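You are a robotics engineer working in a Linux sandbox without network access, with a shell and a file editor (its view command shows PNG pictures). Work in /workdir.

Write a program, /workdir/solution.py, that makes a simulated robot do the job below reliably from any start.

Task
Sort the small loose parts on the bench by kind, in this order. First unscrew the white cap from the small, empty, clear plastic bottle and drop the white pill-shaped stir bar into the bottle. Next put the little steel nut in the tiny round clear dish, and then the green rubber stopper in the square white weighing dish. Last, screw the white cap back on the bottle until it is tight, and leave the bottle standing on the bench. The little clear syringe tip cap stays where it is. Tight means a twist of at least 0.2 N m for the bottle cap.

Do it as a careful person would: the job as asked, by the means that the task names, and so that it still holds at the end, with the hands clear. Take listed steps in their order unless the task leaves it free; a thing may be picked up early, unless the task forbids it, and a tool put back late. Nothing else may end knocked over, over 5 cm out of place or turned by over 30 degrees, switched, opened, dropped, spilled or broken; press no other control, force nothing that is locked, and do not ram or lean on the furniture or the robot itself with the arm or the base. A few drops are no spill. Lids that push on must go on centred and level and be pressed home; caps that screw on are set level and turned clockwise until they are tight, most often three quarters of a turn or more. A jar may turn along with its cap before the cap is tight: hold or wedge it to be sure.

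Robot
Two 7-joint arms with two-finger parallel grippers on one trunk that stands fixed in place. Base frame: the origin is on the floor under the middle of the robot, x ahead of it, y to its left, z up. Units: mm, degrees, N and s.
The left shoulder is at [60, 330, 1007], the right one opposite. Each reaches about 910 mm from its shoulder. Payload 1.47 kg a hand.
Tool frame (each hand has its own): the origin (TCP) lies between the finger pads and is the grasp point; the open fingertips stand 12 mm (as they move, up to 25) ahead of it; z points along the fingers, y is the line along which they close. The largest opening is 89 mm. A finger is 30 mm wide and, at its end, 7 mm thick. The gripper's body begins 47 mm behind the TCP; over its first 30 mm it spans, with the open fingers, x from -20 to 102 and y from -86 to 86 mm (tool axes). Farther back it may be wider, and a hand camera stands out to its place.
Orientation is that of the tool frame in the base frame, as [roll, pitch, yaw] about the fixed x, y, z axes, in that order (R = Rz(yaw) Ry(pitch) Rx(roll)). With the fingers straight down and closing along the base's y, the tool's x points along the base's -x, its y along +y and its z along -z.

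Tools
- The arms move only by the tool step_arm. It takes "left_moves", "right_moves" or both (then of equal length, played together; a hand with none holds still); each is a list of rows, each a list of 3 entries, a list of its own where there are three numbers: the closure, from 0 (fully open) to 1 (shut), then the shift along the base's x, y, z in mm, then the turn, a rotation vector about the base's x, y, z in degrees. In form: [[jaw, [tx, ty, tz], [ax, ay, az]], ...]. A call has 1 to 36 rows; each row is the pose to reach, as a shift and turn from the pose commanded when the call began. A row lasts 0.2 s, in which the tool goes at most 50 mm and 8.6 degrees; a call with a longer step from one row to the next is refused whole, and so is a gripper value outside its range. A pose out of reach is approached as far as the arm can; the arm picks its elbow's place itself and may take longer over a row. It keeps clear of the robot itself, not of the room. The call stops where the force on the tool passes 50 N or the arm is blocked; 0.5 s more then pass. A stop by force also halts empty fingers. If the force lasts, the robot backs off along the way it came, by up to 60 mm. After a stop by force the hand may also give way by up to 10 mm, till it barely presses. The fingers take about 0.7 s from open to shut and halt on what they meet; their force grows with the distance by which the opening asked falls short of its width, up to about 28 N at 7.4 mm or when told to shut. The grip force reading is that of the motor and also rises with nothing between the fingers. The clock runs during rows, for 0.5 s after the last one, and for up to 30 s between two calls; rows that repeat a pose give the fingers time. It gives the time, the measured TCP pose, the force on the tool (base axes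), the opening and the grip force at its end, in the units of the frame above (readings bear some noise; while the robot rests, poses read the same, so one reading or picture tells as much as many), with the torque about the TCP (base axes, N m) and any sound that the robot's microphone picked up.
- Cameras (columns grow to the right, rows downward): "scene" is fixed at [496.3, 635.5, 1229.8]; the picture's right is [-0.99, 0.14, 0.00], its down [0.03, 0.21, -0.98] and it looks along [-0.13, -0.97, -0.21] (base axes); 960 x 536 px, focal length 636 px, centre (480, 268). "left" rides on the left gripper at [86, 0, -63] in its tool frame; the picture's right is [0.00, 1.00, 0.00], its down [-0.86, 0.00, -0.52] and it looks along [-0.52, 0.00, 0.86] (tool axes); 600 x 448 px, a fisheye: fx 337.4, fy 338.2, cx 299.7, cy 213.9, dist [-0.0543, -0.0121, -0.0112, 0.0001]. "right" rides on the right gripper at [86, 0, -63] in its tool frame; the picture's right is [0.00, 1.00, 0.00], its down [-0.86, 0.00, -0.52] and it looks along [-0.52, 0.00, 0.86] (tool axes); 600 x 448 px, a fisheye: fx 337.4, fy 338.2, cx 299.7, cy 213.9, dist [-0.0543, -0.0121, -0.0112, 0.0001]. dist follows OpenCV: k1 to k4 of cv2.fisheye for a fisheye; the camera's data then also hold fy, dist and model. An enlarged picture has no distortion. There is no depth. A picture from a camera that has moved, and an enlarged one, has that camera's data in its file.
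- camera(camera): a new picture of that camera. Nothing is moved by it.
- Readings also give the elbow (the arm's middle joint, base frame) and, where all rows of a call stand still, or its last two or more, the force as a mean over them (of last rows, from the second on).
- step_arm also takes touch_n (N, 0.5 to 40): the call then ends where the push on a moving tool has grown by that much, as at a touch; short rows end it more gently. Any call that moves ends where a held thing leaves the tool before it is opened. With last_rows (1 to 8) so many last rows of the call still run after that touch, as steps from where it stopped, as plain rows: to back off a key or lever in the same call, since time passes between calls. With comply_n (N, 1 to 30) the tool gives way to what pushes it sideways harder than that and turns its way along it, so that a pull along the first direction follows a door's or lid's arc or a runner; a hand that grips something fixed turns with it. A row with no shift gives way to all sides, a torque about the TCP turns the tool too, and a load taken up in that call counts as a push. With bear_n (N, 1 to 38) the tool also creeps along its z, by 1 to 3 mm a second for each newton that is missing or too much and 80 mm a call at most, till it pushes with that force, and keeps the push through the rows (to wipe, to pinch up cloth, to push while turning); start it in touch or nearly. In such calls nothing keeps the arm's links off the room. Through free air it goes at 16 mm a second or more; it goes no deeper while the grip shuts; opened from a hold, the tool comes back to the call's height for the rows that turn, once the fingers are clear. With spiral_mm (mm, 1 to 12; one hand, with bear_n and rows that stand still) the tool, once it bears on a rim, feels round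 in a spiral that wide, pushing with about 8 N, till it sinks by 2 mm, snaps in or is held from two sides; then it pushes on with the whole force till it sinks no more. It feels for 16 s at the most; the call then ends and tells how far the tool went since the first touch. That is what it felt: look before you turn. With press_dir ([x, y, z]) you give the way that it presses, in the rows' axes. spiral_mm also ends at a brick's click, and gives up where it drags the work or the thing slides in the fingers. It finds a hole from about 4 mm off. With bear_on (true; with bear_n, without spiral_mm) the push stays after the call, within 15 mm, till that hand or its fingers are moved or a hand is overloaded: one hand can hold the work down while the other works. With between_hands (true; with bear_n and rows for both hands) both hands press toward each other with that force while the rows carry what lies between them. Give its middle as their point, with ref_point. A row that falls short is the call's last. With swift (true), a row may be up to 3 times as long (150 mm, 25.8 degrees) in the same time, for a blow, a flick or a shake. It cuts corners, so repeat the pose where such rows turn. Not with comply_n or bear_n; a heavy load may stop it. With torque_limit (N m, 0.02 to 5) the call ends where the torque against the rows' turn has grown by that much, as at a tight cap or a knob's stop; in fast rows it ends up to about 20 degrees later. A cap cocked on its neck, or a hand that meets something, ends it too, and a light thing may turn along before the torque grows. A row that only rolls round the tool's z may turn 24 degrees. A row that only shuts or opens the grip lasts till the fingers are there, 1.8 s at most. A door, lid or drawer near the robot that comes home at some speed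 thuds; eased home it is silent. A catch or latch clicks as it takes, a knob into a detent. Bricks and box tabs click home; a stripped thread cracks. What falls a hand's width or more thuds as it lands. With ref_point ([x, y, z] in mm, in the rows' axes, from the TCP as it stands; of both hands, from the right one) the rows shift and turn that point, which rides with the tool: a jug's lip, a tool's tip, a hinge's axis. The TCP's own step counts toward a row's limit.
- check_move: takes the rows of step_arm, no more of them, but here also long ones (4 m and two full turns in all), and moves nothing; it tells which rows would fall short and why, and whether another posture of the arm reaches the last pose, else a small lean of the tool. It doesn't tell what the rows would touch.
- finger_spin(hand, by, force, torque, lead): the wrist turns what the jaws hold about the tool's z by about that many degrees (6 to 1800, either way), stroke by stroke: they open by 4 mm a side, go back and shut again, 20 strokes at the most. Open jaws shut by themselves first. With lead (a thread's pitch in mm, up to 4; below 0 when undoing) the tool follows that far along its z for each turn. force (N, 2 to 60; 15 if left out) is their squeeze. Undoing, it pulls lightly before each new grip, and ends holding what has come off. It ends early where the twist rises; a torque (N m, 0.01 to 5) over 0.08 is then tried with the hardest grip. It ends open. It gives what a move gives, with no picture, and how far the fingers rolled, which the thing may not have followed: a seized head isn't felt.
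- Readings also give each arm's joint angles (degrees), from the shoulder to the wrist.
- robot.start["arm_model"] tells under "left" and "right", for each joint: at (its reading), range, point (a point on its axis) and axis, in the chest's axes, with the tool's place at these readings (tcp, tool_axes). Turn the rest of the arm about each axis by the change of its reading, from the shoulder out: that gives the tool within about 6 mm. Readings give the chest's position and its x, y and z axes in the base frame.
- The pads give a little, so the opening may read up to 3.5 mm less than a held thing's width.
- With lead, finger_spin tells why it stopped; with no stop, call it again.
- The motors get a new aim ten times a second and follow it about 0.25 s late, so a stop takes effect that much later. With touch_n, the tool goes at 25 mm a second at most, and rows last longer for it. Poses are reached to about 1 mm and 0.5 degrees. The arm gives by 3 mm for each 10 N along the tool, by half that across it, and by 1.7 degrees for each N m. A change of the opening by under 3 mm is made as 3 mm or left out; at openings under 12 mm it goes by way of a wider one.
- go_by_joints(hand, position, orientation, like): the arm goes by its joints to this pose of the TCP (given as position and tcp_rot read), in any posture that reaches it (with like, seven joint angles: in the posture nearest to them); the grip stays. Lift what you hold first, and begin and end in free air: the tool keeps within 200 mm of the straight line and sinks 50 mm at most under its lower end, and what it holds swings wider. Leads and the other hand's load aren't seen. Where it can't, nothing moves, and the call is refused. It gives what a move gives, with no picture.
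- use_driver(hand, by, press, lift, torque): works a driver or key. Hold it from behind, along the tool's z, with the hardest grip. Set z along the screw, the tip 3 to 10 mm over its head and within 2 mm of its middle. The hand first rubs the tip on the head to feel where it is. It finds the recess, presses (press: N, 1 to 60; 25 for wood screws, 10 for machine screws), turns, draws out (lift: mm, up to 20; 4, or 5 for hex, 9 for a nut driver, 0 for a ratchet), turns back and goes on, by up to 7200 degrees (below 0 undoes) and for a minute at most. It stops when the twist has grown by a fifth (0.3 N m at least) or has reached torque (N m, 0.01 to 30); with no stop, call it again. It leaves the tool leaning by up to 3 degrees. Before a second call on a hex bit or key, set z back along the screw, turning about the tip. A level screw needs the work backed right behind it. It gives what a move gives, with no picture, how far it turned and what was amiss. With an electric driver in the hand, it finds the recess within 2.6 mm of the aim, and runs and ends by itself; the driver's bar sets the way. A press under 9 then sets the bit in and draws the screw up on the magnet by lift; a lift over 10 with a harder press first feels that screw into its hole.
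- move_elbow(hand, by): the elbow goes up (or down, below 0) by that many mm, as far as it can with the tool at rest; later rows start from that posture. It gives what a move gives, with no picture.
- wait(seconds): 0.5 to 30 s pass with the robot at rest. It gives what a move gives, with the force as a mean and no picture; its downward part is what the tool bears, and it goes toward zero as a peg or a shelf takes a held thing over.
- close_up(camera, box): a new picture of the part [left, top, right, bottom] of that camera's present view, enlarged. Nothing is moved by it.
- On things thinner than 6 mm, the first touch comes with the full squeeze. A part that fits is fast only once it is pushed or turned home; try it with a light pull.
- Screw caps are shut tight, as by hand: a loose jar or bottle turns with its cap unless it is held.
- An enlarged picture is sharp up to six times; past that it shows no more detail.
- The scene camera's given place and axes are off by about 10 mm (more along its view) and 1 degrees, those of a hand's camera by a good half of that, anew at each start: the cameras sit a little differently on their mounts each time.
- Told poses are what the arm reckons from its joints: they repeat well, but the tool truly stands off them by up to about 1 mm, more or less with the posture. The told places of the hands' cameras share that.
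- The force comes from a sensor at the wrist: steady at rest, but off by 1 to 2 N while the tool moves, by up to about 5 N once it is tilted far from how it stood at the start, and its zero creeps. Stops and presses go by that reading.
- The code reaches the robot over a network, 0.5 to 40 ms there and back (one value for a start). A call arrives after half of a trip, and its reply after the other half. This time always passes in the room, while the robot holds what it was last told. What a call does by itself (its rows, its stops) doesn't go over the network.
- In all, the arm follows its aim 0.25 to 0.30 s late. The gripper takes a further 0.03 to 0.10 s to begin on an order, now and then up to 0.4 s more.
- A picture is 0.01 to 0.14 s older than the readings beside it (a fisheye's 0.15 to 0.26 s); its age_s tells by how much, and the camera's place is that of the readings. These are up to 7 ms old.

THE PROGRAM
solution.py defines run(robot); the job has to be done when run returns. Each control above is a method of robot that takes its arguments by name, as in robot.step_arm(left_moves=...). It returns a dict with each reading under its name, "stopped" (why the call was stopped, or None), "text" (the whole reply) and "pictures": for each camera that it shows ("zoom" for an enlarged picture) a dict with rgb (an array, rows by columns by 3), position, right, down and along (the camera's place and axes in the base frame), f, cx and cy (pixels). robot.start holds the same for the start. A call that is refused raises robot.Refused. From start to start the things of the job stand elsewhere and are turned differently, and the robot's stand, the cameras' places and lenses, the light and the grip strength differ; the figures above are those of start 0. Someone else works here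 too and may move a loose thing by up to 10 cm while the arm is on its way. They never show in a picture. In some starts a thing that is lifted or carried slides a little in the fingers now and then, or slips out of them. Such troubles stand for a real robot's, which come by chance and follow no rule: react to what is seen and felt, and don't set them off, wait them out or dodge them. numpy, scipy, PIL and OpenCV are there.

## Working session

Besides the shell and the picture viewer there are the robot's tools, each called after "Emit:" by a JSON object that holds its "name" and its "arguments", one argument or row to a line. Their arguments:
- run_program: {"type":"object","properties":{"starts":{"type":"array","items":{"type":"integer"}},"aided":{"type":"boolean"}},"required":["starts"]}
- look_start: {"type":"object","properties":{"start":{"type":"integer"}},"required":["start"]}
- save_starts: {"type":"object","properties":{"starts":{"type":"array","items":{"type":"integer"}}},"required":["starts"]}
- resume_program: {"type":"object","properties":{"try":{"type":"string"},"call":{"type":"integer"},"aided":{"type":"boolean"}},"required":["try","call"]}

Start 0 reads:
clock: 0.0
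left_position: [316.4, 53.7, 1239.8]
left_tcp_rot: [180.0, 0.0, -179.9]
left_wrist_force: [0.0, 0.0, 0.0]
left_torque: [0.0, 0.0, 0.0]
left_finger_gap: 88.9
left_grasp_force: 0.1
left_joint angles: [38.2, -10.1, 7.4, 81.6, 1.3, 108.5, -134.1]
left_elbow: [56.0, 324.9, 1305.1]
right_position: [304.8, -245.2, 1222.6]
right_tcp_rot: [-180.0, 0.0, -180.0]
right_wrist_force: [0.0, 0.0, 0.0]
right_torque: [0.0, 0.0, 0.0]
right_finger_gap: 88.9
right_grasp_force: 0.0
right_joint angles: [69.5, -39.3, -24.3, 102.2, -16.5, 113.7, -136.6]
right_elbow: [28.0, -477.1, 1263.9]
chest position: [0.0, 0.1, 1007.0]
chest axes: [[1.0, 0.0, 0.0], [0.0, 1.0, 0.0], [0.0, 0.0, 1.0]]
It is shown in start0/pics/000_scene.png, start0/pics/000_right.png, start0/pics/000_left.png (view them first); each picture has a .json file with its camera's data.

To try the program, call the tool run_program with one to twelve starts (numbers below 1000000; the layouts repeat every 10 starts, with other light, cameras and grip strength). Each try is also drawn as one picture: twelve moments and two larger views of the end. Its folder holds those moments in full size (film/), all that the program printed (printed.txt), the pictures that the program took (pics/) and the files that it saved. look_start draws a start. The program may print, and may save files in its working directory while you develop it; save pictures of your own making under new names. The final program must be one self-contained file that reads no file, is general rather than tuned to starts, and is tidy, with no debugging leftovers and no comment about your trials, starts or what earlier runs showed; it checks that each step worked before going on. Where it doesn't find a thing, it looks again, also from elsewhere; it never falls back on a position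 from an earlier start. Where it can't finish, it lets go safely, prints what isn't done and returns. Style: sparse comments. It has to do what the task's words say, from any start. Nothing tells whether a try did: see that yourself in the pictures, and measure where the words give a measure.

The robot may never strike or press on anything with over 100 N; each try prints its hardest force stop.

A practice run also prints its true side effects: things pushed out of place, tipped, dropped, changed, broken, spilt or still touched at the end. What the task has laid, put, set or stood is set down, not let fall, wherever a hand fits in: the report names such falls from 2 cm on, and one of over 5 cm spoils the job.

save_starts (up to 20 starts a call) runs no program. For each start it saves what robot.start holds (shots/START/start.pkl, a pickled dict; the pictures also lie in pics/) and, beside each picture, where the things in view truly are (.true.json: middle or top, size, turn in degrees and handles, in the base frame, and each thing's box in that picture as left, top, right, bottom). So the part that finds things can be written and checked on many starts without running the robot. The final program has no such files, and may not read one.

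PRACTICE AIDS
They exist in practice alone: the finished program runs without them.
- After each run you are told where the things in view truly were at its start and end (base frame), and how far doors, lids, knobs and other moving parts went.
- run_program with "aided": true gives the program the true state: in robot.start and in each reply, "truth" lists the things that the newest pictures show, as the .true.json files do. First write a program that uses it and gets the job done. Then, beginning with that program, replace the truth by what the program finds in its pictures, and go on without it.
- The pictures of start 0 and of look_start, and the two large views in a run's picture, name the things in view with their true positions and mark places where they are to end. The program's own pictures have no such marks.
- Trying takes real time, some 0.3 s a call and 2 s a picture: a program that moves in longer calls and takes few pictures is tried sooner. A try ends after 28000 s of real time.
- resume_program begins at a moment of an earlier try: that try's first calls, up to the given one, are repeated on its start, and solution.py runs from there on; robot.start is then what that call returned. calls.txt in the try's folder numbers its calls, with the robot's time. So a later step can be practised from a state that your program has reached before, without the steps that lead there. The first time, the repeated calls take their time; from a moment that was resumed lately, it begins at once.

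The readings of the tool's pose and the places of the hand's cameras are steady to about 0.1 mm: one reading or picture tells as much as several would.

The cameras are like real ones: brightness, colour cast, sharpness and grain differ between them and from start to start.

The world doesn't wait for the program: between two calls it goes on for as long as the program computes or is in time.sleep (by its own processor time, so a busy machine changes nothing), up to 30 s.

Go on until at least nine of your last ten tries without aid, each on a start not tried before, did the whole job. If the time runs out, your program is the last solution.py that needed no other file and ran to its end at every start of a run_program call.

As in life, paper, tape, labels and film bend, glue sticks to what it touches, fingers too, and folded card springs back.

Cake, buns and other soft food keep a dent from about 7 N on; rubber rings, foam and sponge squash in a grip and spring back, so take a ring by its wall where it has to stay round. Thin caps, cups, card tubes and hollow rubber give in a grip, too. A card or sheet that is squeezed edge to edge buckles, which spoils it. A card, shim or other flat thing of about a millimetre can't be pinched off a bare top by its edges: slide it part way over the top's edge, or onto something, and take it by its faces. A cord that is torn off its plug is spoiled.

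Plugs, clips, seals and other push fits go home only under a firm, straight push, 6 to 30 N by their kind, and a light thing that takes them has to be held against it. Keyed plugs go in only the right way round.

```bash
cd /workdir; ls -laR . | head -50; cat start0/pics/*.json; nproc; free -g; python3 -c "import cv2, numpy, scipy; print(cv2.__version__, numpy.__version__, scipy.__version__)"; pip list 2>/dev/null
```

```text
.:
total 16
drwxr-xr-x  4 agent agent 4096 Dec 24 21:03 .
drwxr-xr-x 22 root  root  4096 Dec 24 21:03 ..
drwxr-xr-x  2 agent agent 4096 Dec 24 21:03 pics
drwxr-xr-x  3 agent agent 4096 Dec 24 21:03 start0

./pics:
total 8
drwxr-xr-x 2 agent agent 4096 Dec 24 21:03 .
drwxr-xr-x 4 agent agent 4096 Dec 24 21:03 ..

./start0:
total 12
drwxr-xr-x 3 agent agent 4096 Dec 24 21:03 .
drwxr-xr-x 4 agent agent 4096 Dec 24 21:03 ..
drwxr-xr-x 2 agent agent 4096 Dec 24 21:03 pics

./start0/pics:
total 1556
drwxr-xr-x 2 agent agent   4096 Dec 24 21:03 .
drwxr-xr-x 3 agent agent   4096 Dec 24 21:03 ..
-rw-r--r-- 1 agent agent    270 Jan  1  1970 000_left.json
-rw-r--r-- 1 agent agent 409773 Jan  1  1970 000_left.png
-rw-r--r-- 1 agent agent    270 Jan  1  1970 000_right.json
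-rw-r--r-- 1 agent agent 361435 Jan  1  1970 000_right.png
-rw-r--r-- 1 agent agent    196 Jan  1  1970 000_scene.json
-rw-r--r-- 1 agent agent 792128 Jan  1  1970 000_scene.png
{"position": [230.4, 53.5, 1302.2], "right": [-0.0014, 1.0, 0.0017], "down": [0.8573, 0.0003, 0.5148], "along": [0.5148, 0.0021, -0.8573], "f": 337.4, "cx": 299.7, "cy": 213.9, "fy": 338.2, "dist": [-0.0543, -0.0121, -0.0112, 0.0001], "model": "fisheye", "age_s": 0.197}{"position": [218.6, -244.5, 1286.4], "right": [-0.0002, 1.0, 0.0002], "down": [0.857, 0.0001, 0.5153], "along": [0.5153, 0.0003, -0.857], "f": 337.4, "cx": 299.7, "cy": 213.9, "fy": 338.2, "dist": [-0.0543, -0.0121, -0.0112, 0.0001], "model": "fisheye", "age_s": 0.228}{"position": [496.3, 635.5, 1229.8], "right": [-0.9908, 0.1353, 0.0], "down": [0.0281, 0.2057, -0.9782], "along": [-0.1323, -0.9692, -0.2076], "f": 636.2, "cx": 480.0, "cy": 268.0, "age_s": 0.029}2
               total        used        free      shared  buff/cache   available
Mem:               3           0           3           0           0           3
Swap:              0           0           0
4.12.0 2.3.5 1.16.1
```

View /workdir/start0/pics/000_scene.png

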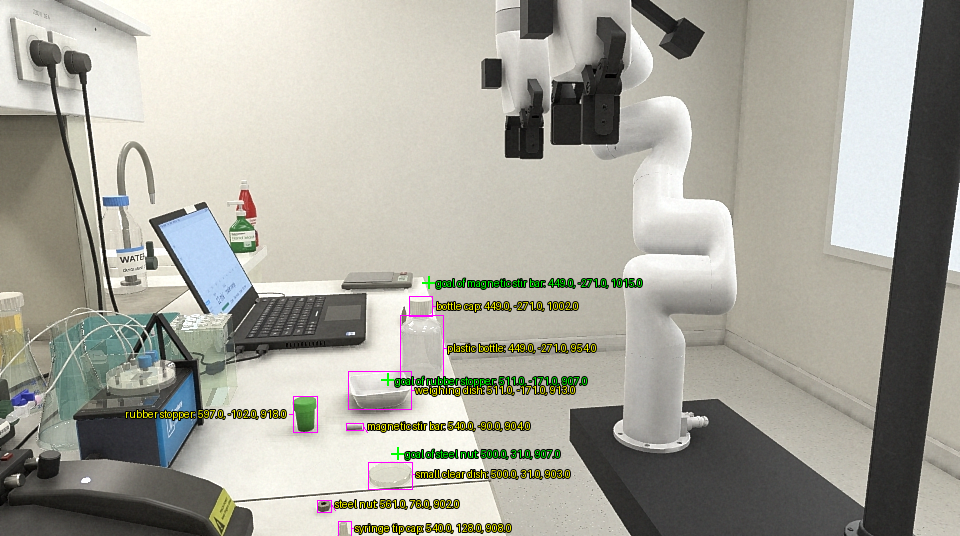

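View /workdir/start0/pics/000_right.png

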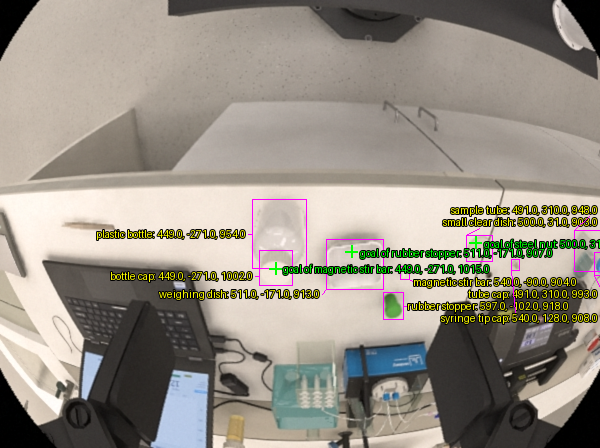

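View /workdir/start0/pics/000_left.png

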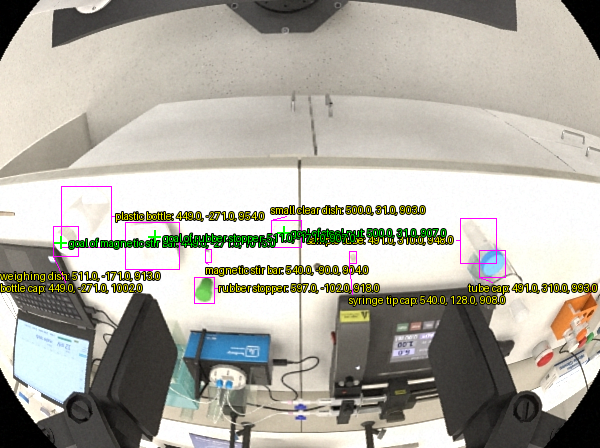

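Emit:
{"name": "save_starts", "arguments": {
  "starts": [0,1,2,3,4,5,6,7,8,9,10,11,12,13,14,15,16,17,18,19]
}}

```text
shots/0: start.pkl, pics/000_scene.true.json, pics/000_right.true.json, pics/000_left.true.json
shots/1: start.pkl, pics/000_scene.true.json, pics/000_right.true.json, pics/000_left.true.json
shots/2: start.pkl, pics/000_scene.true.json, pics/000_right.true.json, pics/000_left.true.json
shots/3: start.pkl, pics/000_scene.true.json, pics/000_right.true.json, pics/000_left.true.json
shots/4: start.pkl, pics/000_scene.true.json, pics/000_right.true.json, pics/000_left.true.json
shots/5: start.pkl, pics/000_scene.true.json, pics/000_right.true.json, pics/000_left.true.json
shots/6: start.pkl, pics/000_scene.true.json, pics/000_right.true.json, pics/000_left.true.json
shots/7: start.pkl, pics/000_scene.true.json, pics/000_right.true.json, pics/000_left.true.json
shots/8: start.pkl, pics/000_scene.true.json, pics/000_right.true.json, pics/000_left.true.json
shots/9: start.pkl, pics/000_scene.true.json, pics/000_right.true.json, pics/000_left.true.json
shots/10: start.pkl, pics/000_scene.true.json, pics/000_right.true.json, pics/000_left.true.json
shots/11: start.pkl, pics/000_scene.true.json, pics/000_right.true.json, pics/000_left.true.json
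shots/12: start.pkl, pics/000_scene.true.json, pics/000_right.true.json, pics/000_left.true.json
shots/13: start.pkl, pics/000_scene.true.json, pics/000_right.true.json, pics/000_left.true.json
shots/14: start.pkl, pics/000_scene.true.json, pics/000_right.true.json, pics/000_left.true.json
shots/15: start.pkl, pics/000_scene.true.json, pics/000_right.true.json, pics/000_left.true.json
shots/16: start.pkl, pics/000_scene.true.json, pics/000_right.true.json, pics/000_left.true.json
shots/17: start.pkl, pics/000_scene.true.json, pics/000_right.true.json, pics/000_left.true.json
shots/18: start.pkl, pics/000_scene.true.json, pics/000_right.true.json, pics/000_left.true.json
shots/19: start.pkl, pics/000_scene.true.json, pics/000_right.true.json, pics/000_left.true.json
```

```bash
cd /workdir; ls shots/0/pics; cat shots/0/pics/000_scene.true.json; echo; cat shots/0/pics/000_left.true.json; python3 -c "
import pickle,pprint
d=pickle.load(open('shots/0/start.pkl','rb'))
for k,v in d.items():
    if k=='pictures':
        for c,p in v.items(): print(c,{a:(b if a!='rgb' else b.shape) for a,b in p.items()})
    else: print(k,repr(v))
"
```

```text
000_left.json
000_left.png
000_left.true.json
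000_right.json
000_right.png
000_right.true.json
000_scene.json
000_scene.png
000_scene.true.json
{"time_s": 0.0, "things": [{"name": "plastic bottle", "centre": [449.0, -271.0, 954.0], "size": [62.0, 62.0, 109.0], "yaw": 160.0, "tilt": 0, "foot_top_z": [900.0, 1009.0], "box": [400, 315, 443, 379]}, {"name": "magnetic stir bar", "centre": [540.0, -90.0, 904.0], "size": [18.0, 8.0, 8.0], "yaw": -4.0, "tilt": 0, "foot_top_z": [900.0, 908.0], "box": [346, 423, 363, 430]}, {"name": "steel nut", "centre": [561.0, 76.0, 902.0], "size": [12.0, 11.0, 5.0], "yaw": 168.0, "tilt": 0, "foot_top_z": [900.0, 905.0], "box": [317, 500, 331, 512]}, {"name": "small clear dish", "centre": [500.0, 31.0, 903.0], "size": [43.0, 43.0, 7.0], "yaw": -115.0, "tilt": 0, "foot_top_z": [900.0, 907.0], "box": [368, 462, 412, 489]}, {"name": "rubber stopper", "centre": [597.0, -102.0, 918.0], "size": [27.0, 27.0, 36.0], "yaw": 109.0, "tilt": 0, "foot_top_z": [900.0, 936.0], "box": [293, 396, 317, 432]}, {"name": "weighing dish", "centre": [511.0, -171.0, 913.0], "size": [75.0, 75.0, 26.0], "yaw": -82.0, "tilt": 0, "foot_top_z": [900.0, 926.0], "box": [348, 371, 411, 409]}, {"name": "bottle cap", "centre": [449.0, -271.0, 1002.0], "size": [33.0, 33.0, 21.0], "yaw": 160.0, "tilt": 0, "foot_top_z": [991.0, 1012.0], "box": [409, 296, 432, 316]}, {"name": "tube cap", "centre": [491.0, 310.0, 993.0], "size": [36.0, 36.0, 12.0], "yaw": -110.0, "tilt": 0, "foot_top_z": [987.0, 999.0]}, {"name": "syringe tip cap", "centre": [540.0, 128.0, 908.0], "size": [12.0, 12.0, 16.0], "yaw": -90.0, "tilt": 0, "foot_top_z": [900.0, 916.0], "box": [338, 521, 351, 536]}, {"name": "sample tube", "centre": [491.0, 310.0, 948.0], "size": [30.0, 28.0, 96.0], "yaw": -110.0, "tilt": 0, "foot_top_z": [900.0, 996.0]}]}
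{"time_s": 0.0, "things": [{"name": "plastic bottle", "centre": [449.0, -271.0, 954.0], "size": [62.0, 62.0, 109.0], "yaw": 160.0, "tilt": 0, "foot_top_z": [900.0, 1009.0], "box": [61, 186, 111, 247]}, {"name": "magnetic stir bar", "centre": [540.0, -90.0, 904.0], "size": [18.0, 8.0, 8.0], "yaw": -4.0, "tilt": 0, "foot_top_z": [900.0, 908.0], "box": [205, 249, 211, 262]}, {"name": "steel nut", "centre": [561.0, 76.0, 902.0], "size": [12.0, 11.0, 5.0], "yaw": 168.0, "tilt": 0, "foot_top_z": [900.0, 905.0]}, {"name": "small clear dish", "centre": [500.0, 31.0, 903.0], "size": [43.0, 43.0, 7.0], "yaw": -115.0, "tilt": 0, "foot_top_z": [900.0, 907.0], "box": [271, 220, 301, 247]}, {"name": "rubber stopper", "centre": [597.0, -102.0, 918.0], "size": [27.0, 27.0, 36.0], "yaw": 109.0, "tilt": 0, "foot_top_z": [900.0, 936.0], "box": [194, 277, 214, 303]}, {"name": "weighing dish", "centre": [511.0, -171.0, 913.0], "size": [75.0, 75.0, 26.0], "yaw": -82.0, "tilt": 0, "foot_top_z": [900.0, 926.0], "box": [125, 222, 179, 269]}, {"name": "bottle cap", "centre": [449.0, -271.0, 1002.0], "size": [33.0, 33.0, 21.0], "yaw": 160.0, "tilt": 0, "foot_top_z": [991.0, 1012.0], "box": [53, 226, 78, 256]}, {"name": "tube cap", "centre": [491.0, 310.0, 993.0], "size": [36.0, 36.0, 12.0], "yaw": -110.0, "tilt": 0, "foot_top_z": [987.0, 999.0], "box": [479, 250, 505, 277]}, {"name": "syringe tip cap", "centre": [540.0, 128.0, 908.0], "size": [12.0, 12.0, 16.0], "yaw": -90.0, "tilt": 0, "foot_top_z": [900.0, 916.0], "box": [349, 251, 356, 263]}, {"name": "sample tube", "centre": [491.0, 310.0, 948.0], "size": [30.0, 28.0, 96.0], "yaw": -110.0, "tilt": 0, "foot_top_z": [900.0, 996.0], "box": [460, 218, 496, 263]}]}stopped None
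text 'clock: 0.0\nleft_position: [316.4, 53.7, 1239.8]\nleft_tcp_rot: [180.0, 0.0, -179.9]\nleft_wrist_force: [0.0, 0.0, 0.0]\nleft_torque: [0.0, 0.0, 0.0]\nleft_finger_gap: 88.9\nleft_grasp_force: 0.1\nleft_joint angles: [38.2, -10.1, 7.4, 81.6, 1.3, 108.5, -134.1]\nleft_elbow: [56.0, 324.9, 1305.1]\nright_position: [304.8, -245.2, 1222.6]\nright_tcp_rot: [-180.0, 0.0, -180.0]\nright_wrist_force: [0.0, 0.0, 0.0]\nright_torque: [0.0, 0.0, 0.0]\nright_finger_gap: 88.9\nright_grasp_force: 0.0\nright_joint angles: [69.5, -39.3, -24.3, 102.2, -16.5, 113.7, -136.6]\nright_elbow: [28.0, -477.1, 1263.9]\nchest position: [0.0, 0.1, 1007.0]\nchest axes: [[1.0, 0.0, 0.0], [0.0, 1.0, 0.0], [0.0, 0.0, 1.0]]'
clock 0.0
left_position [316.4, 53.7, 1239.8]
left_tcp_rot [180.0, 0.0, -179.9]
left_wrist_force [0.0, 0.0, 0.0]
left_torque [0.0, 0.0, 0.0]
left_finger_gap 88.9
left_grasp_force 0.1
left_joint angles [38.2, -10.1, 7.4, 81.6, 1.3, 108.5, -134.1]
left_elbow [56.0, 324.9, 1305.1]
right_position [304.8, -245.2, 1222.6]
right_tcp_rot [-180.0, 0.0, -180.0]
right_wrist_force [0.0, 0.0, 0.0]
right_torque [0.0, 0.0, 0.0]
right_finger_gap 88.9
right_grasp_force 0.0
right_joint angles [69.5, -39.3, -24.3, 102.2, -16.5, 113.7, -136.6]
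right_elbow [28.0, -477.1, 1263.9]
chest position [0.0, 0.1, 1007.0]
chest axes [[1.0, 0.0, 0.0], [0.0, 1.0, 0.0], [0.0, 0.0, 1.0]]
scene {'position': array([ 496.3,  635.5, 1229.8]), 'right': array([-0.9908,  0.1353,  0.    ]), 'down': array([ 0.0281,  0.2057, -0.9782]), 'along': array([-0.1323, -0.9692, -0.2076]), 'f': 636.2, 'cx': 480.0, 'cy': 268.0, 'age_s': 0.029, 'rgb': (536, 960, 3)}
right {'position': array([ 218.6, -244.5, 1286.4]), 'right': array([-2.e-04,  1.e+00,  2.e-04]), 'down': array([8.570e-01, 1.000e-04, 5.153e-01]), 'along': array([ 5.153e-01,  3.000e-04, -8.570e-01]), 'f': 337.4, 'cx': 299.7, 'cy': 213.9, 'fy': 338.2, 'dist': array([-0.0543, -0.0121, -0.0112,  0.0001]), 'model': 'fisheye', 'age_s': 0.228, 'rgb': (448, 600, 3)}
left {'position': array([ 230.4,   53.5, 1302.2]), 'right': array([-0.0014,  1.    ,  0.0017]), 'down': array([8.573e-01, 3.000e-04, 5.148e-01]), 'along': array([ 0.5148,  0.0021, -0.8573]), 'f': 337.4, 'cx': 299.7, 'cy': 213.9, 'fy': 338.2, 'dist': array([-0.0543, -0.0121, -0.0112,  0.0001]), 'model': 'fisheye', 'age_s': 0.197, 'rgb': (448, 600, 3)}
arm_model {'left': {'at': [38.19, -10.13, 7.36, 81.58, 1.34, 108.5, -134.08], 'range': [[-175.0, 175.0], [-116.0, 118.0], [-175.0, 175.0], [-3.0, 181.0], [-175.0, 175.0], [-95.0, 178.0], [-175.0, 175.0]], 'point': [[60.0, 330.0, 0.0], [60.0, 330.0, 0.0], [19.5, 361.9, 288.4], [55.6, 324.9, 297.6], [263.5, 108.0, 479.5], [263.5, 108.0, 479.5], [316.4, 53.6, 382.5]], 'axis': [[0.0, 0.0, -1.0], [0.6183, 0.786, 0.0], [0.1382, -0.1087, -0.9844], [0.7123, 0.7015, 0.0225], [-0.6605, 0.6808, -0.3166], [0.7176, 0.6964, 0.0003], [0.0002, -0.0007, 1.0]], 'slides': [False, False, False, False, False, False, False], 'tcp': [316.3, 53.7, 232.7], 'tool_axes': [[-1.0, -0.001, 0.0002], [-0.001, 1.0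, 0.0007], [-0.0002, 0.0007, -1.0]]}, 'right': {'at': [69.47, -39.26, -24.28, 102.16, -16.55, 113.65, -136.59], 'range': [[-175.0, 175.0], [-116.0, 118.0], [-175.0, 175.0], [-3.0, 181.0], [-175.0, 175.0], [-95.0, 178.0], [-175.0, 175.0]], 'point': [[60.0, -330.0, 0.0], [60.0, -330.0, 0.0], [-5.0, -503.7, 226.9], [28.2, -476.5, 257.1], [249.5, -297.3, 462.5], [249.5, -297.3, 462.5], [304.7, -245.1, 365.5]], 'axis': [[0.0, 0.0, 1.0], [-0.9365, 0.3507, 0.0], [-0.222, -0.5927, 0.7743], [-0.7419, 0.6179, 0.2603], [0.6652, 0.6299, 0.4009], [-0.6874, 0.7263, -0.0007], [0.0002, -0.0007, -1.0]], 'slides': [False, False, False, False, False, False, False], 'tcp': [304.8, -245.2, 215.7], 'tool_axes': [[-1.0, -0.0003, -0.0002], [-0.0003, 1.0, -0.0007], [0.0002, -0.0007, -1.0]]}}
```

```bash
cd /workdir; cat > tr.py <<'E'
import json,pickle,sys,glob
def truth(s):
    T={}
    for c in ('scene','left','right'):
        d=json.load(open(f'shots/{s}/pics/000_{c}.true.json'))
        L=d if isinstance(d,list) else d.get('things',d)
        for t in L: T.setdefault(t['name'],t)
    return T
if __name__=='__main__':
    for s in range(20):
        T=truth(s); d=pickle.load(open(f'shots/{s}/start.pkl','rb'))
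        print('==',s,d['left_position'],d['right_position'],d['chest position'] if 'chest position' in d else '',d['pictures']['scene']['position'])
        for n,t in T.items(): print('   ',n,{k:v for k,v in t.items() if k not in('name','box')})
E
python3 tr.py | head -150
```

```text
== 0 [316.4, 53.7, 1239.8] [304.8, -245.2, 1222.6] [0.0, 0.1, 1007.0] [ 496.3  635.5 1229.8]
    plastic bottle {'centre': [449.0, -271.0, 954.0], 'size': [62.0, 62.0, 109.0], 'yaw': 160.0, 'tilt': 0, 'foot_top_z': [900.0, 1009.0]}
    magnetic stir bar {'centre': [540.0, -90.0, 904.0], 'size': [18.0, 8.0, 8.0], 'yaw': -4.0, 'tilt': 0, 'foot_top_z': [900.0, 908.0]}
    steel nut {'centre': [561.0, 76.0, 902.0], 'size': [12.0, 11.0, 5.0], 'yaw': 168.0, 'tilt': 0, 'foot_top_z': [900.0, 905.0]}
    small clear dish {'centre': [500.0, 31.0, 903.0], 'size': [43.0, 43.0, 7.0], 'yaw': -115.0, 'tilt': 0, 'foot_top_z': [900.0, 907.0]}
    rubber stopper {'centre': [597.0, -102.0, 918.0], 'size': [27.0, 27.0, 36.0], 'yaw': 109.0, 'tilt': 0, 'foot_top_z': [900.0, 936.0]}
    weighing dish {'centre': [511.0, -171.0, 913.0], 'size': [75.0, 75.0, 26.0], 'yaw': -82.0, 'tilt': 0, 'foot_top_z': [900.0, 926.0]}
    bottle cap {'centre': [449.0, -271.0, 1002.0], 'size': [33.0, 33.0, 21.0], 'yaw': 160.0, 'tilt': 0, 'foot_top_z': [991.0, 1012.0]}
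    tube cap {'centre': [491.0, 310.0, 993.0], 'size': [36.0, 36.0, 12.0], 'yaw': -110.0, 'tilt': 0, 'foot_top_z': [987.0, 999.0]}
    syringe tip cap {'centre': [540.0, 128.0, 908.0], 'size': [12.0, 12.0, 16.0], 'yaw': -90.0, 'tilt': 0, 'foot_top_z': [900.0, 916.0]}
    sample tube {'centre': [491.0, 310.0, 948.0], 'size': [30.0, 28.0, 96.0], 'yaw': -110.0, 'tilt': 0, 'foot_top_z': [900.0, 996.0]}
== 1 [310.1, 80.6, 1291.9] [322.3, -222.3, 1277.5] [0.1, 0.0, 1006.9] [ 285.5 1112.4 1536.6]
    plastic bottle {'centre': [591.0, -176.0, 954.0], 'size': [62.0, 62.0, 109.0], 'yaw': -67.0, 'tilt': 0, 'foot_top_z': [900.0, 1009.0]}
    magnetic stir bar {'centre': [492.0, 177.0, 904.0], 'size': [18.0, 8.0, 8.0], 'yaw': -110.0, 'tilt': 0, 'foot_top_z': [900.0, 908.0]}
    steel nut {'centre': [476.0, 334.0, 902.0], 'size': [12.0, 11.0, 5.0], 'yaw': -66.0, 'tilt': 0, 'foot_top_z': [900.0, 905.0]}
    small clear dish {'centre': [489.0, -194.0, 903.0], 'size': [43.0, 43.0, 7.0], 'yaw': 52.0, 'tilt': 0, 'foot_top_z': [900.0, 907.0]}
    rubber stopper {'centre': [477.0, -118.0, 918.0], 'size': [27.0, 27.0, 36.0], 'yaw': 153.0, 'tilt': 0, 'foot_top_z': [900.0, 936.0]}
    weighing dish {'centre': [514.0, -293.0, 913.0], 'size': [75.0, 75.0, 26.0], 'yaw': 99.0, 'tilt': 0, 'foot_top_z': [900.0, 926.0]}
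    bottle cap {'centre': [591.0, -176.0, 1002.0], 'size': [33.0, 33.0, 21.0], 'yaw': -67.0, 'tilt': 0, 'foot_top_z': [991.0, 1012.0]}
    tube cap {'centre': [491.0, 260.0, 993.0], 'size': [36.0, 36.0, 12.0], 'yaw': -110.0, 'tilt': 0, 'foot_top_z': [987.0, 999.0]}
    sample tube {'centre': [491.0, 260.0, 948.0], 'size': [30.0, 28.0, 96.0], 'yaw': -110.0, 'tilt': 0, 'foot_top_z': [900.0, 996.0]}
    syringe tip cap {'centre': [540.0, 78.0, 908.0], 'size': [12.0, 12.0, 16.0], 'yaw': -90.0, 'tilt': 0, 'foot_top_z': [900.0, 916.0]}
== 2 [298.3, 116.0, 1292.3] [359.6, -155.2, 1222.0] [-0.1, 0.1, 1007.0] [ -14.8  536.7 1262.4]
    plastic bottle {'centre': [604.0, -112.0, 954.0], 'size': [62.0, 62.0, 109.0], 'yaw': -5.0, 'tilt': 0, 'foot_top_z': [900.0, 1009.0]}
    magnetic stir bar {'centre': [439.0, 166.0, 904.0], 'size': [18.0, 8.0, 8.0], 'yaw': 100.0, 'tilt': 0, 'foot_top_z': [900.0, 908.0]}
    steel nut {'centre': [418.0, 68.0, 902.0], 'size': [12.0, 11.0, 5.0], 'yaw': -177.0, 'tilt': 0, 'foot_top_z': [900.0, 905.0]}
    small clear dish {'centre': [575.0, 42.0, 903.0], 'size': [43.0, 43.0, 7.0], 'yaw': 86.0, 'tilt': 0, 'foot_top_z': [900.0, 907.0]}
    rubber stopper {'centre': [574.0, -21.0, 918.0], 'size': [27.0, 27.0, 36.0], 'yaw': 108.0, 'tilt': 0, 'foot_top_z': [900.0, 936.0]}
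    weighing dish {'centre': [581.0, -223.0, 913.0], 'size': [75.0, 75.0, 26.0], 'yaw': 13.0, 'tilt': 0, 'foot_top_z': [900.0, 926.0]}
    bottle cap {'centre': [604.0, -112.0, 1002.0], 'size': [33.0, 33.0, 21.0], 'yaw': -5.0, 'tilt': 0, 'foot_top_z': [991.0, 1012.0]}
    tube cap {'centre': [491.0, 310.0, 993.0], 'size': [36.0, 36.0, 12.0], 'yaw': -110.0, 'tilt': 0, 'foot_top_z': [987.0, 999.0]}
    microtube lid {'centre': [712.0, -197.0, 1009.0], 'handles': [[711.0, -204.0, 1009.0]], 'moves': 'turns', 'axis': [-0.98, 0.21, 0.0], 'pivot': [714.0, -191.0, 1008.0], 'now': -0.0, 'shut_open': [0.0, 130.0]}
    microtube {'centre': [712.0, -197.0, 989.0], 'size': [13.0, 13.0, 38.0], 'yaw': -12.0, 'tilt': 0, 'foot_top_z': [970.0, 1008.0]}
== 3 [357.2, 160.4, 1234.2] [307.2, -89.9, 1266.7] [-0.2, 0.1, 1007.1] [ 149.7 -620.  1397.6]
    plastic bottle {'centre': [480.0, -59.0, 954.0], 'size': [62.0, 62.0, 109.0], 'yaw': 93.0, 'tilt': 0, 'foot_top_z': [900.0, 1009.0]}
    magnetic stir bar {'centre': [534.0, 220.0, 904.0], 'size': [18.0, 8.0, 8.0], 'yaw': 160.0, 'tilt': 0, 'foot_top_z': [900.0, 908.0]}
    steel nut {'centre': [536.0, 408.0, 902.0], 'size': [12.0, 11.0, 5.0], 'yaw': 62.0, 'tilt': 0, 'foot_top_z': [900.0, 905.0]}
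    small clear dish {'centre': [656.0, -34.0, 903.0], 'size': [43.0, 43.0, 7.0], 'yaw': -123.0, 'tilt': 0, 'foot_top_z': [900.0, 907.0]}
    rubber stopper {'centre': [542.0, 12.0, 918.0], 'size': [27.0, 27.0, 36.0], 'yaw': -29.0, 'tilt': 0, 'foot_top_z': [900.0, 936.0]}
    weighing dish {'centre': [568.0, -172.0, 913.0], 'size': [75.0, 75.0, 26.0], 'yaw': 92.0, 'tilt': 0, 'foot_top_z': [900.0, 926.0]}
    bottle cap {'centre': [480.0, -59.0, 1002.0], 'size': [33.0, 33.0, 21.0], 'yaw': 93.0, 'tilt': 0, 'foot_top_z': [991.0, 1012.0]}
    tube cap {'centre': [541.0, 310.0, 993.0], 'size': [36.0, 36.0, 12.0], 'yaw': -110.0, 'tilt': 0, 'foot_top_z': [987.0, 999.0]}
    sample tube {'centre': [541.0, 310.0, 948.0], 'size': [30.0, 28.0, 96.0], 'yaw': -110.0, 'tilt': 0, 'foot_top_z': [900.0, 996.0]}
    syringe tip cap {'centre': [590.0, 128.0, 908.0], 'size': [12.0, 12.0, 16.0], 'yaw': -90.0, 'tilt': 0, 'foot_top_z': [900.0, 916.0]}
    glass beaker {'centre': [608.0, 363.0, 945.0], 'size': [74.0, 72.0, 89.0], 'yaw': -115.0, 'tilt': 0, 'foot_top_z': [900.0, 989.0]}
== 4 [378.6, 99.3, 1222.4] [331.3, -209.0, 1240.7] [-0.1, 0.1, 1006.8] [ 552.7 -737.  1353.6]
    plastic bottle {'centre': [548.0, -162.0, 954.0], 'size': [62.0, 62.0, 109.0], 'yaw': -68.0, 'tilt': 0, 'foot_top_z': [900.0, 1009.0]}
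    magnetic stir bar {'centre': [722.0, 56.0, 904.0], 'size': [18.0, 8.0, 8.0], 'yaw': -78.0, 'tilt': 0, 'foot_top_z': [900.0, 908.0]}
    steel nut {'centre': [532.0, 54.0, 902.0], 'size': [12.0, 11.0, 5.0], 'yaw': 54.0, 'tilt': 0, 'foot_top_z': [900.0, 905.0]}
    small clear dish {'centre': [599.0, 64.0, 903.0], 'size': [43.0, 43.0, 7.0], 'yaw': -92.0, 'tilt': 0, 'foot_top_z': [900.0, 907.0]}
    rubber stopper {'centre': [510.0, 128.0, 918.0], 'size': [27.0, 27.0, 36.0], 'yaw': 144.0, 'tilt': 0, 'foot_top_z': [900.0, 936.0]}
    weighing dish {'centre': [686.0, -73.0, 913.0], 'size': [75.0, 75.0, 26.0], 'yaw': 37.0, 'tilt': 0, 'foot_top_z': [900.0, 926.0]}
    bottle cap {'centre': [548.0, -162.0, 1002.0], 'size': [33.0, 33.0, 21.0], 'yaw': -68.0, 'tilt': 0, 'foot_top_z': [991.0, 1012.0]}
    tube cap {'centre': [541.0, 360.0, 993.0], 'size': [36.0, 36.0, 12.0], 'yaw': -110.0, 'tilt': 0, 'foot_top_z': [987.0, 999.0]}
    syringe tip cap {'centre': [590.0, 178.0, 908.0], 'size': [12.0, 12.0, 16.0], 'yaw': -90.0, 'tilt': 0, 'foot_top_z': [900.0, 916.0]}
    sample tube {'centre': [541.0, 360.0, 948.0], 'size': [30.0, 28.0, 96.0], 'yaw': -110.0, 'tilt': 0, 'foot_top_z': [900.0, 996.0]}
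== 5 [302.0, 106.6, 1276.1] [294.0, -126.8, 1283.8] [0.1, 0.0, 1006.9] [ 526.7  690.8 1429.4]
    plastic bottle {'centre': [635.0, -88.0, 954.0], 'size': [62.0, 62.0, 109.0], 'yaw': 116.0, 'tilt': 0, 'foot_top_z': [900.0, 1009.0]}
    magnetic stir bar {'centre': [527.0, 165.0, 904.0], 'size': [18.0, 8.0, 8.0], 'yaw': 48.0, 'tilt': 0, 'foot_top_z': [900.0, 908.0]}
    steel nut {'centre': [482.0, 245.0, 902.0], 'size': [12.0, 11.0, 5.0], 'yaw': 58.0, 'tilt': 0, 'foot_top_z': [900.0, 905.0]}
    small clear dish {'centre': [506.0, -11.0, 903.0], 'size': [43.0, 43.0, 7.0], 'yaw': -82.0, 'tilt': 0, 'foot_top_z': [900.0, 907.0]}
    rubber stopper {'centre': [497.0, -193.0, 918.0], 'size': [27.0, 27.0, 36.0], 'yaw': 61.0, 'tilt': 0, 'foot_top_z': [900.0, 936.0]}
    weighing dish {'centre': [493.0, -360.0, 913.0], 'size': [75.0, 75.0, 26.0], 'yaw': -104.0, 'tilt': 0, 'foot_top_z': [900.0, 926.0]}
    tube cap {'centre': [541.0, 310.0, 993.0], 'size': [36.0, 36.0, 12.0], 'yaw': -110.0, 'tilt': 0, 'foot_top_z': [987.0, 999.0]}
    bottle cap {'centre': [635.0, -88.0, 1002.0], 'size': [33.0, 33.0, 21.0], 'yaw': 116.0, 'tilt': 0, 'foot_top_z': [991.0, 1012.0]}
== 6 [374.4, 112.6, 1199.8] [331.6, -208.1, 1259.5] [0.1, -0.1, 1007.3] [ 849.   554.3 1410.5]
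    plastic bottle {'centre': [553.0, -168.0, 954.0], 'size': [62.0, 62.0, 109.0], 'yaw': 103.0, 'tilt': 0, 'foot_top_z': [900.0, 1009.0]}
    magnetic stir bar {'centre': [649.0, 78.0, 904.0], 'size': [18.0, 8.0, 8.0], 'yaw': 109.0, 'tilt': 0, 'foot_top_z': [900.0, 908.0]}
    steel nut {'centre': [527.0, 176.0, 902.0], 'size': [12.0, 11.0, 5.0], 'yaw': -176.0, 'tilt': 0, 'foot_top_z': [900.0, 905.0]}
    small clear dish {'centre': [671.0, -99.0, 903.0], 'size': [43.0, 43.0, 7.0], 'yaw': 75.0, 'tilt': 0, 'foot_top_z': [900.0, 907.0]}
    rubber stopper {'centre': [505.0, 9.0, 918.0], 'size': [27.0, 27.0, 36.0], 'yaw': 150.0, 'tilt': 0, 'foot_top_z': [900.0, 936.0]}
    weighing dish {'centre': [558.0, -294.0, 913.0], 'size': [75.0, 75.0, 26.0], 'yaw': -127.0, 'tilt': 0, 'foot_top_z': [900.0, 926.0]}
    tube cap {'centre': [541.0, 310.0, 993.0], 'size': [36.0, 36.0, 12.0], 'yaw': -110.0, 'tilt': 0, 'foot_top_z': [987.0, 999.0]}
    bottle cap {'centre': [553.0, -168.0, 1002.0], 'size': [33.0, 33.0, 21.0], 'yaw': 103.0, 'tilt': 0, 'foot_top_z': [991.0, 1012.0]}
    sample tube {'centre': [541.0, 310.0, 948.0], 'size': [30.0, 28.0, 96.0], 'yaw': -110.0, 'tilt': 0, 'foot_top_z': [900.0, 996.0]}
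    syringe tip cap {'centre': [590.0, 128.0, 908.0], 'size': [12.0, 12.0, 16.0], 'yaw': -90.0, 'tilt': 0, 'foot_top_z': [900.0, 916.0]}
    glass beaker {'centre': [608.0, 363.0, 945.0], 'size': [74.0, 72.0, 89.0], 'yaw': -115.0, 'tilt': 0, 'foot_top_z': [900.0, 989.0]}
    run key {'centre': [714.0, 221.0, 945.0], 'handles': [[713.0, 221.0, 947.0]], 'moves': 'slides', 'axis': [0.31, 0.0, -0.95], 'now': -0.0, 'shut_open': [0.0, 2.0]}
    stop key {'centre': [714.0, 245.0, 945.0], 'handles': [[713.0, 245.0, 947.0]], 'moves': 'slides', 'axis': [0.31, 0.0, -0.95], 'now': -0.0, 'shut_open': [0.0, 2.0]}
== 7 [370.8, 125.2, 1219.6] [360.2, -155.0, 1229.7] [0.0, 0.0, 1006.9] [ 835.1  642.2 1441.1]
    plastic bottle {'centre': [479.0, -129.0, 954.0], 'size': [62.0, 62.0, 109.0], 'yaw': -168.0, 'tilt': 0, 'foot_top_z': [900.0, 1009.0]}
    magnetic stir bar {'centre': [561.0, 181.0, 904.0], 'size': [18.0, 8.0, 8.0], 'yaw': -129.0, 'tilt': 0, 'foot_top_z': [900.0, 908.0]}
    steel nut {'centre': [494.0, 98.0, 902.0], 'size': [12.0, 11.0, 5.0], 'yaw': 111.0, 'tilt': 0, 'foot_top_z': [900.0, 905.0]}
    small clear dish {'centre': [523.0, -32.0, 903.0], 'size': [43.0, 43.0, 7.0], 'yaw': -56.0, 'tilt': 0, 'foot_top_z': [900.0, 907.0]}
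    rubber stopper {'centre': [536.0, 42.0, 918.0], 'size': [27.0, 27.0, 36.0], 'yaw': 129.0, 'tilt': 0, 'foot_top_z': [900.0, 936.0]}
    weighing dish {'centre': [675.0, -142.0, 913.0], 'size': [75.0, 75.0, 26.0], 'yaw': 106.0, 'tilt': 0, 'foot_top_z': [900.0, 926.0]}
    bottle cap {'centre': [479.0, -129.0, 1002.0], 'size': [33.0, 33.0, 21.0], 'yaw': -168.0, 'tilt': 0, 'foot_top_z': [991.0, 1012.0]}
    tube cap {'centre': [541.0, 310.0, 993.0], 'size': [36.0, 36.0, 12.0], 'yaw': -110.0, 'tilt': 0, 'foot_top_z': [987.0, 999.0]}
    sample tube {'centre': [541.0, 310.0, 948.0], 'size': [30.0, 28.0, 96.0], 'yaw': -110.0, 'tilt': 0, 'foot_top_z': [900.0, 996.0]}
    syringe tip cap {'centre': [590.0, 128.0, 908.0], 'size': [12.0, 12.0, 16.0], 'yaw': -90.0, 'tilt': 0, 'foot_top_z': [900.0, 916.0]}
    glass beaker {'centre': [608.0, 363.0, 945.0], 'size': [74.0, 72.0, 89.0], 'yaw': -115.0, 'tilt': 0, 'foot_top_z': [900.0, 989.0]}
== 8 [371.0, 125.4, 1200.1] [346.8, -181.4, 1223.5] [-0.2, -0.1, 1006.9] [ 568.6  874.6 1382.5]
    plastic bottle {'centre': [494.0, -125.0, 954.0], 'size': [62.0, 62.0, 109.0], 'yaw': -170.0, 'tilt': 0, 'foot_top_z': [900.0, 1009.0]}
    magnetic stir bar {'centre': [489.0, 150.0, 904.0], 'size': [18.0, 8.0, 8.0], 'yaw': -12.0, 'tilt': 0, 'foot_top_z': [900.0, 908.0]}
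    steel nut {'centre': [615.0, 392.0, 902.0], 'size': [12.0, 11.0, 5.0], 'yaw': -58.0, 'tilt': 0, 'foot_top_z': [900.0, 905.0]}
    small clear dish {'centre': [612.0, 7.0, 903.0], 'size': [43.0, 43.0, 7.0], 'yaw': -160.0, 'tilt': 0, 'foot_top_z': [900.0, 907.0]}
    rubber stopper {'centre': [646.0, -52.0, 918.0], 'size': [27.0, 27.0, 36.0], 'yaw': 114.0, 'tilt': 0, 'foot_top_z': [900.0, 936.0]}
    weighing dish {'centre': [510.0, -271.0, 913.0], 'size': [75.0, 75.0, 26.0], 'yaw': 60.0, 'tilt': 0, 'foot_top_z': [900.0, 926.0]}
    bottle cap {'centre': [494.0, -125.0, 1002.0], 'size': [33.0, 33.0, 21.0], 'yaw': -171.0, 'tilt': 0, 'foot_top_z': [991.0, 1012.0]}
    tube cap {'centre': [541.0, 260.0, 993.0], 'size': [36.0, 36.0, 12.0], 'yaw': -110.0, 'tilt': 0, 'foot_top_z': [987.0, 999.0]}
    sample tube {'centre': [541.0, 260.0, 948.0], 'size': [30.0, 28.0, 96.0], 'yaw': -110.0, 'tilt': 0, 'foot_top_z': [900.0, 996.0]}
    syringe tip cap {'centre': [590.0, 78.0, 908.0], 'size': [12.0, 12.0, 16.0], 'yaw': -90.0, 'tilt': 0, 'foot_top_z': [900.0, 916.0]}
    glass beaker {'centre': [608.0, 313.0, 945.0], 'size': [74.0, 72.0, 89.0], 'yaw': -115.0, 'tilt': 0, 'foot_top_z': [900.0, 989.0]}
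    run key {'centre': [714.0, 171.0, 945.0], 'handles': [[713.0, 171.0, 947.0]], 'moves': 'slides', 'axis': [0.31, 0.0, -0.95], 'now': -0.0, 'shut_open': [0.0, 2.0]}
    stop key {'centre': [714.0, 195.0, 945.0], 'handles': [[713.0, 195.0, 947.0]], 'moves': 'slides', 'axis': [0.31, 0.0, -0.95], 'now': -0.0, 'shut_open': [0.0, 2.0]}
    volume key {'centre': [714.0, 219.0, 945.0], 'handles': [[713.0, 219.0, 947.0]], 'moves': 'slides', 'axis': [0.31, 0.0, -0.95], 'now': -0.0, 'shut_open': [0.0, 2.0]}
    rate key {'centre': [714.0, 243.0, 945.0], 'handles': [[713.0, 243.0, 947.0]], 'moves': 'slides', 'axis': [0.31, 0.0, -0.95], 'now': -0.0, 'shut_open': [0.0, 2.0]}
== 9 [311.1, 75.0, 1251.6] [326.5, -215.0, 1241.4] [0.2, 0.1, 1007.1] [ 973.3 -980.8 1327.6]
    plastic bottle {'centre': [434.0, -252.0, 954.0], 'size': [62.0, 62.0, 109.0], 'yaw': 175.0, 'tilt': 0, 'foot_top_z': [900.0, 1009.0]}
    magnetic stir bar {'centre': [581.0, -19.0, 904.0], 'size': [18.0, 8.0, 8.0], 'yaw': -152.0, 'tilt': 0, 'foot_top_z': [900.0, 908.0]}
    steel nut {'centre': [479.0, 464.0, 902.0], 'size': [12.0, 11.0, 5.0], 'yaw': -92.0, 'tilt': 0, 'foot_top_z': [900.0, 905.0]}
    small clear dish {'centre': [537.0, 93.0, 903.0], 'size': [43.0, 43.0, 7.0], 'yaw': -115.0, 'tilt': 0, 'foot_top_z': [900.0, 907.0]}
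    rubber stopper {'centre': [444.0, 26.0, 918.0], 'size': [27.0, 27.0, 36.0], 'yaw': -32.0, 'tilt': 0, 'foot_top_z': [900.0, 936.0]}
    weighing dish {'centre': [587.0, -199.0, 913.0], 'size': [75.0, 75.0, 26.0], 'yaw': 97.0, 'tilt': 0, 'foot_top_z': [900.0, 926.0]}
    bottle cap {'centre': [434.0, -252.0, 1002.0], 'size': [33.0, 33.0, 21.0], 'yaw': 175.0, 'tilt': 0, 'foot_top_z': [991.0, 1012.0]}
    tube cap {'centre': [491.0, 360.0, 993.0], 'size': [36.0, 36.0, 12.0], 'yaw': -110.0, 'tilt': 0, 'foot_top_z': [987.0, 999.0]}
    syringe tip cap {'centre': [540.0, 178.0, 908.0], 'size': [12.0, 12.0, 16.0], 'yaw': -90.0, 'tilt': 0, 'foot_top_z': [900.0, 916.0]}
== 10 [388.2, 52.7, 1274.2] [277.1, -277.7, 1266.2] [0.1, -0.1, 1006.8] [ 531.3  625.4 1260.5]
    plastic bottle {'centre': [449.0, -271.0, 954.0], 'size': [62.0, 62.0, 109.0], 'yaw': 160.0, 'tilt': 0, 'foot_top_z': [900.0, 1009.0]}
    magnetic stir bar {'centre': [540.0, -90.0, 904.0], 'size': [18.0, 8.0, 8.0], 'yaw': -4.0, 'tilt': 0, 'foot_top_z': [900.0, 908.0]}
    steel nut {'centre': [561.0, 76.0, 902.0], 'size': [12.0, 11.0, 5.0], 'yaw': 168.0, 'tilt': 0, 'foot_top_z': [900.0, 905.0]}
    small clear dish {'centre': [500.0, 31.0, 903.0], 'size': [43.0, 43.0, 7.0], 'yaw': -115.0, 'tilt': 0, 'foot_top_z': [900.0, 907.0]}
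    rubber stopper {'centre': [597.0, -102.0, 918.0], 'size': [27.0, 27.0, 36.0], 'yaw': 109.0, 'tilt': 0, 'foot_top_z': [900.0, 936.0]}
    weighing dish {'centre': [511.0, -171.0, 913.0], 'size': [75.0, 75.0, 26.0], 'yaw': -82.0, 'tilt': 0, 'foot_top_z': [900.0, 926.0]}
    bottle cap {'centre': [449.0, -271.0, 1002.0], 'size': [33.0, 33.0, 21.0], 'yaw': 160.0, 'tilt': 0, 'foot_top_z': [991.0, 1012.0]}
    tube cap {'centre': [491.0, 310.0, 993.0], 'size': [36.0, 36.0, 12.0], 'yaw': -110.0, 'tilt': 0, 'foot_top_z': [987.0, 999.0]}
    syringe tip cap {'centre': [540.0, 128.0, 908.0], 'size': [12.0, 12.0, 16.0], 'yaw': -90.0, 'tilt': 0, 'foot_top_z': [900.0, 916.0]}
    sample tube {'centre': [491.0, 310.0, 948.0], 'size': [30.0, 28.0, 96.0], 'yaw': -110.0, 'tilt': 0, 'foot_top_z': [900.0, 996.0]}
== 11 [385.9, 68.1, 1199.9] [337.5, -197.3, 1235.2] [0.1, -0.1, 1007.1] [ 863.5  686.7 1371.5]
    plastic bottle {'centre': [591.0, -176.0, 954.0], 'size': [62.0, 62.0, 109.0], 'yaw': -67.0, 'tilt': 0, 'foot_top_z': [900.0, 1009.0]}
    magnetic stir bar {'centre': [492.0, 177.0, 904.0], 'size': [18.0, 8.0, 8.0], 'yaw': -110.0, 'tilt': 0, 'foot_top_z': [900.0, 908.0]}
    steel nut {'centre': [476.0, 334.0, 902.0], 'size': [12.0, 11.0, 5.0], 'yaw': -66.0, 'tilt': 0, 'foot_top_z': [900.0, 905.0]}
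    small clear dish {'centre': [489.0, -194.0, 903.0], 'size': [43.0, 43.0, 7.0], 'yaw': 52.0, 'tilt': 0, 'foot_top_z': [900.0, 907.0]}
    rubber stopper {'centre': [477.0, -118.0, 918.0], 'size': [27.0, 27.0, 36.0], 'yaw': 153.0, 'tilt': 0, 'foot_top_z': [900.0, 936.0]}
    weighing dish {'centre': [514.0, -293.0, 913.0], 'size': [75.0, 75.0, 26.0], 'yaw': 99.0, 'tilt': 0, 'foot_top_z': [900.0, 926.0]}
    tube cap {'centre': [491.0, 260.0, 993.0], 'size': [36.0, 36.0, 12.0], 'yaw': -110.0, 'tilt': 0, 'foot_top_z': [987.0, 999.0]}
    syringe tip cap {'centre': [540.0, 78.0, 908.0], 'size': [12.0, 12.0, 16.0], 'yaw': -90.0, 'tilt': 0, 'foot_top_z': [900.0, 916.0]}
    sample tube {'centre': [491.0, 260.0, 948.0], 'size': [30.0, 28.0, 96.0], 'yaw': -110.0, 'tilt': 0, 'foot_top_z': [900.0, 996.0]}
    bottle cap {'centre': [591.0, -176.0, 1002.0], 'size': [33.0, 33.0, 21.0], 'yaw': -67.0, 'tilt': 0, 'foot_top_z': [991.0, 1012.0]}
    run key {'centre': [664.0, 171.0, 945.0], 'handles': [[663.0, 171.0, 947.0]], 'moves': 'slides', 'axis': [0.31, 0.0, -0.95], 'now': -0.0, 'shut_open': [0.0, 2.0]}
    glass beaker {'centre': [558.0, 313.0, 945.0], 'size': [74.0, 72.0, 89.0], 'yaw': -115.0, 'tilt': 0, 'foot_top_z': [900.0, 989.0]}
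    stop key {'centre': [664.0, 195.0, 945.0], 'handles': [[663.0, 195.0, 947.0]], 'moves': 'slides', 'axis': [0.31, 0.0, -0.95], 'now': -0.0, 'shut_open': [0.0, 2.0]}
    volume key {'centre': [664.0, 219.0, 945.0], 'handles': [[663.0, 219.0, 947.0]], 'moves': 'slides', 'axis': [0.31, 0.0, -0.95], 'now': -0.0, 'shut_open': [0.0, 2.0]}
    pump power switch {'centre': [700.0, 58.0, 932.0], 'handles': [[700.0, 54.0, 933.0]], 'moves': 'turns', 'axis': [-1.0, 0.0, 0.0], 'pivot': [700.0, 59.0, 932.0], 'now': 12.0, 'shut_open': [-12.0, 12.0]}
    rate key {'centre': [664.0, 243.0, 945.0], 'handles': [[663.0, 243.0, 947.0]], 'moves': 'slides', 'axis': [0.31, 0.0, -0.95], 'now': -0.0, 'shut_open': [0.0, 2.0]}
== 12 [367.1, 135.2, 1249.6] [287.2, -141.2, 1306.1] [0.1, 0.0, 1007.0] [ 767.8  620.7 1363.7]
    plastic bottle {'centre': [604.0, -112.0, 954.0], 'size': [62.0, 62.0, 109.0], 'yaw': -5.0, 'tilt': 0, 'foot_top_z': [900.0, 1009.0]}
    magnetic stir bar {'centre': [439.0, 166.0, 904.0], 'size': [18.0, 8.0, 8.0], 'yaw': 100.0, 'tilt': 0, 'foot_top_z': [900.0, 908.0]}
    steel nut {'centre': [418.0, 68.0, 902.0], 'size': [12.0, 11.0, 5.0], 'yaw': -178.0, 'tilt': 0, 'foot_top_z': [900.0, 905.0]}
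    small clear dish {'centre': [575.0, 42.0, 903.0], 'size': [43.0, 43.0, 7.0], 'yaw': 86.0, 'tilt': 0, 'foot_top_z': [900.0, 907.0]}
```

```bash
cd /workdir; cat > mont.py <<'E'
import cv2,numpy as np,sys
def mont(files,out,cols=3,w=None):
    ims=[cv2.imread(f) if isinstance(f,str) else f for f in files]
    if w: ims=[cv2.resize(i,(w,int(i.shape[0]*w/i.shape[1])),interpolation=cv2.INTER_AREA if w<i.shape[1] else cv2.INTER_CUBIC) for i in ims]
    H=max(i.shape[0] for i in ims);W=max(i.shape[1] for i in ims)
    rows=(len(ims)+cols-1)//cols
    M=np.zeros((rows*H,cols*W,3),np.uint8)
    for k,i in enumerate(ims):
        if i.ndim==2: i=cv2.cvtColor(i,cv2.COLOR_GRAY2BGR)
        M[k//cols*H:k//cols*H+i.shape[0],k%cols*W:k%cols*W+i.shape[1]]=i
    cv2.imwrite(out,M)
if __name__=='__main__':
    mont(sys.argv[4:],sys.argv[1],int(sys.argv[2]),int(sys.argv[3]) or None)
E
mkdir -p v; python3 mont.py v/a.png 3 640 shots/{1,2,3,4,5,6,7,8,9}/pics/000_scene.png; python3 mont.py v/b.png 3 0 shots/{1,2,3,4,5,6,7,8,9}/pics/000_left.png;  python3 mont.py v/c.png 3 0 shots/{1,2,3,4,5,6,7,8,9}/pics/000_right.png
```

```text
(no output)
```

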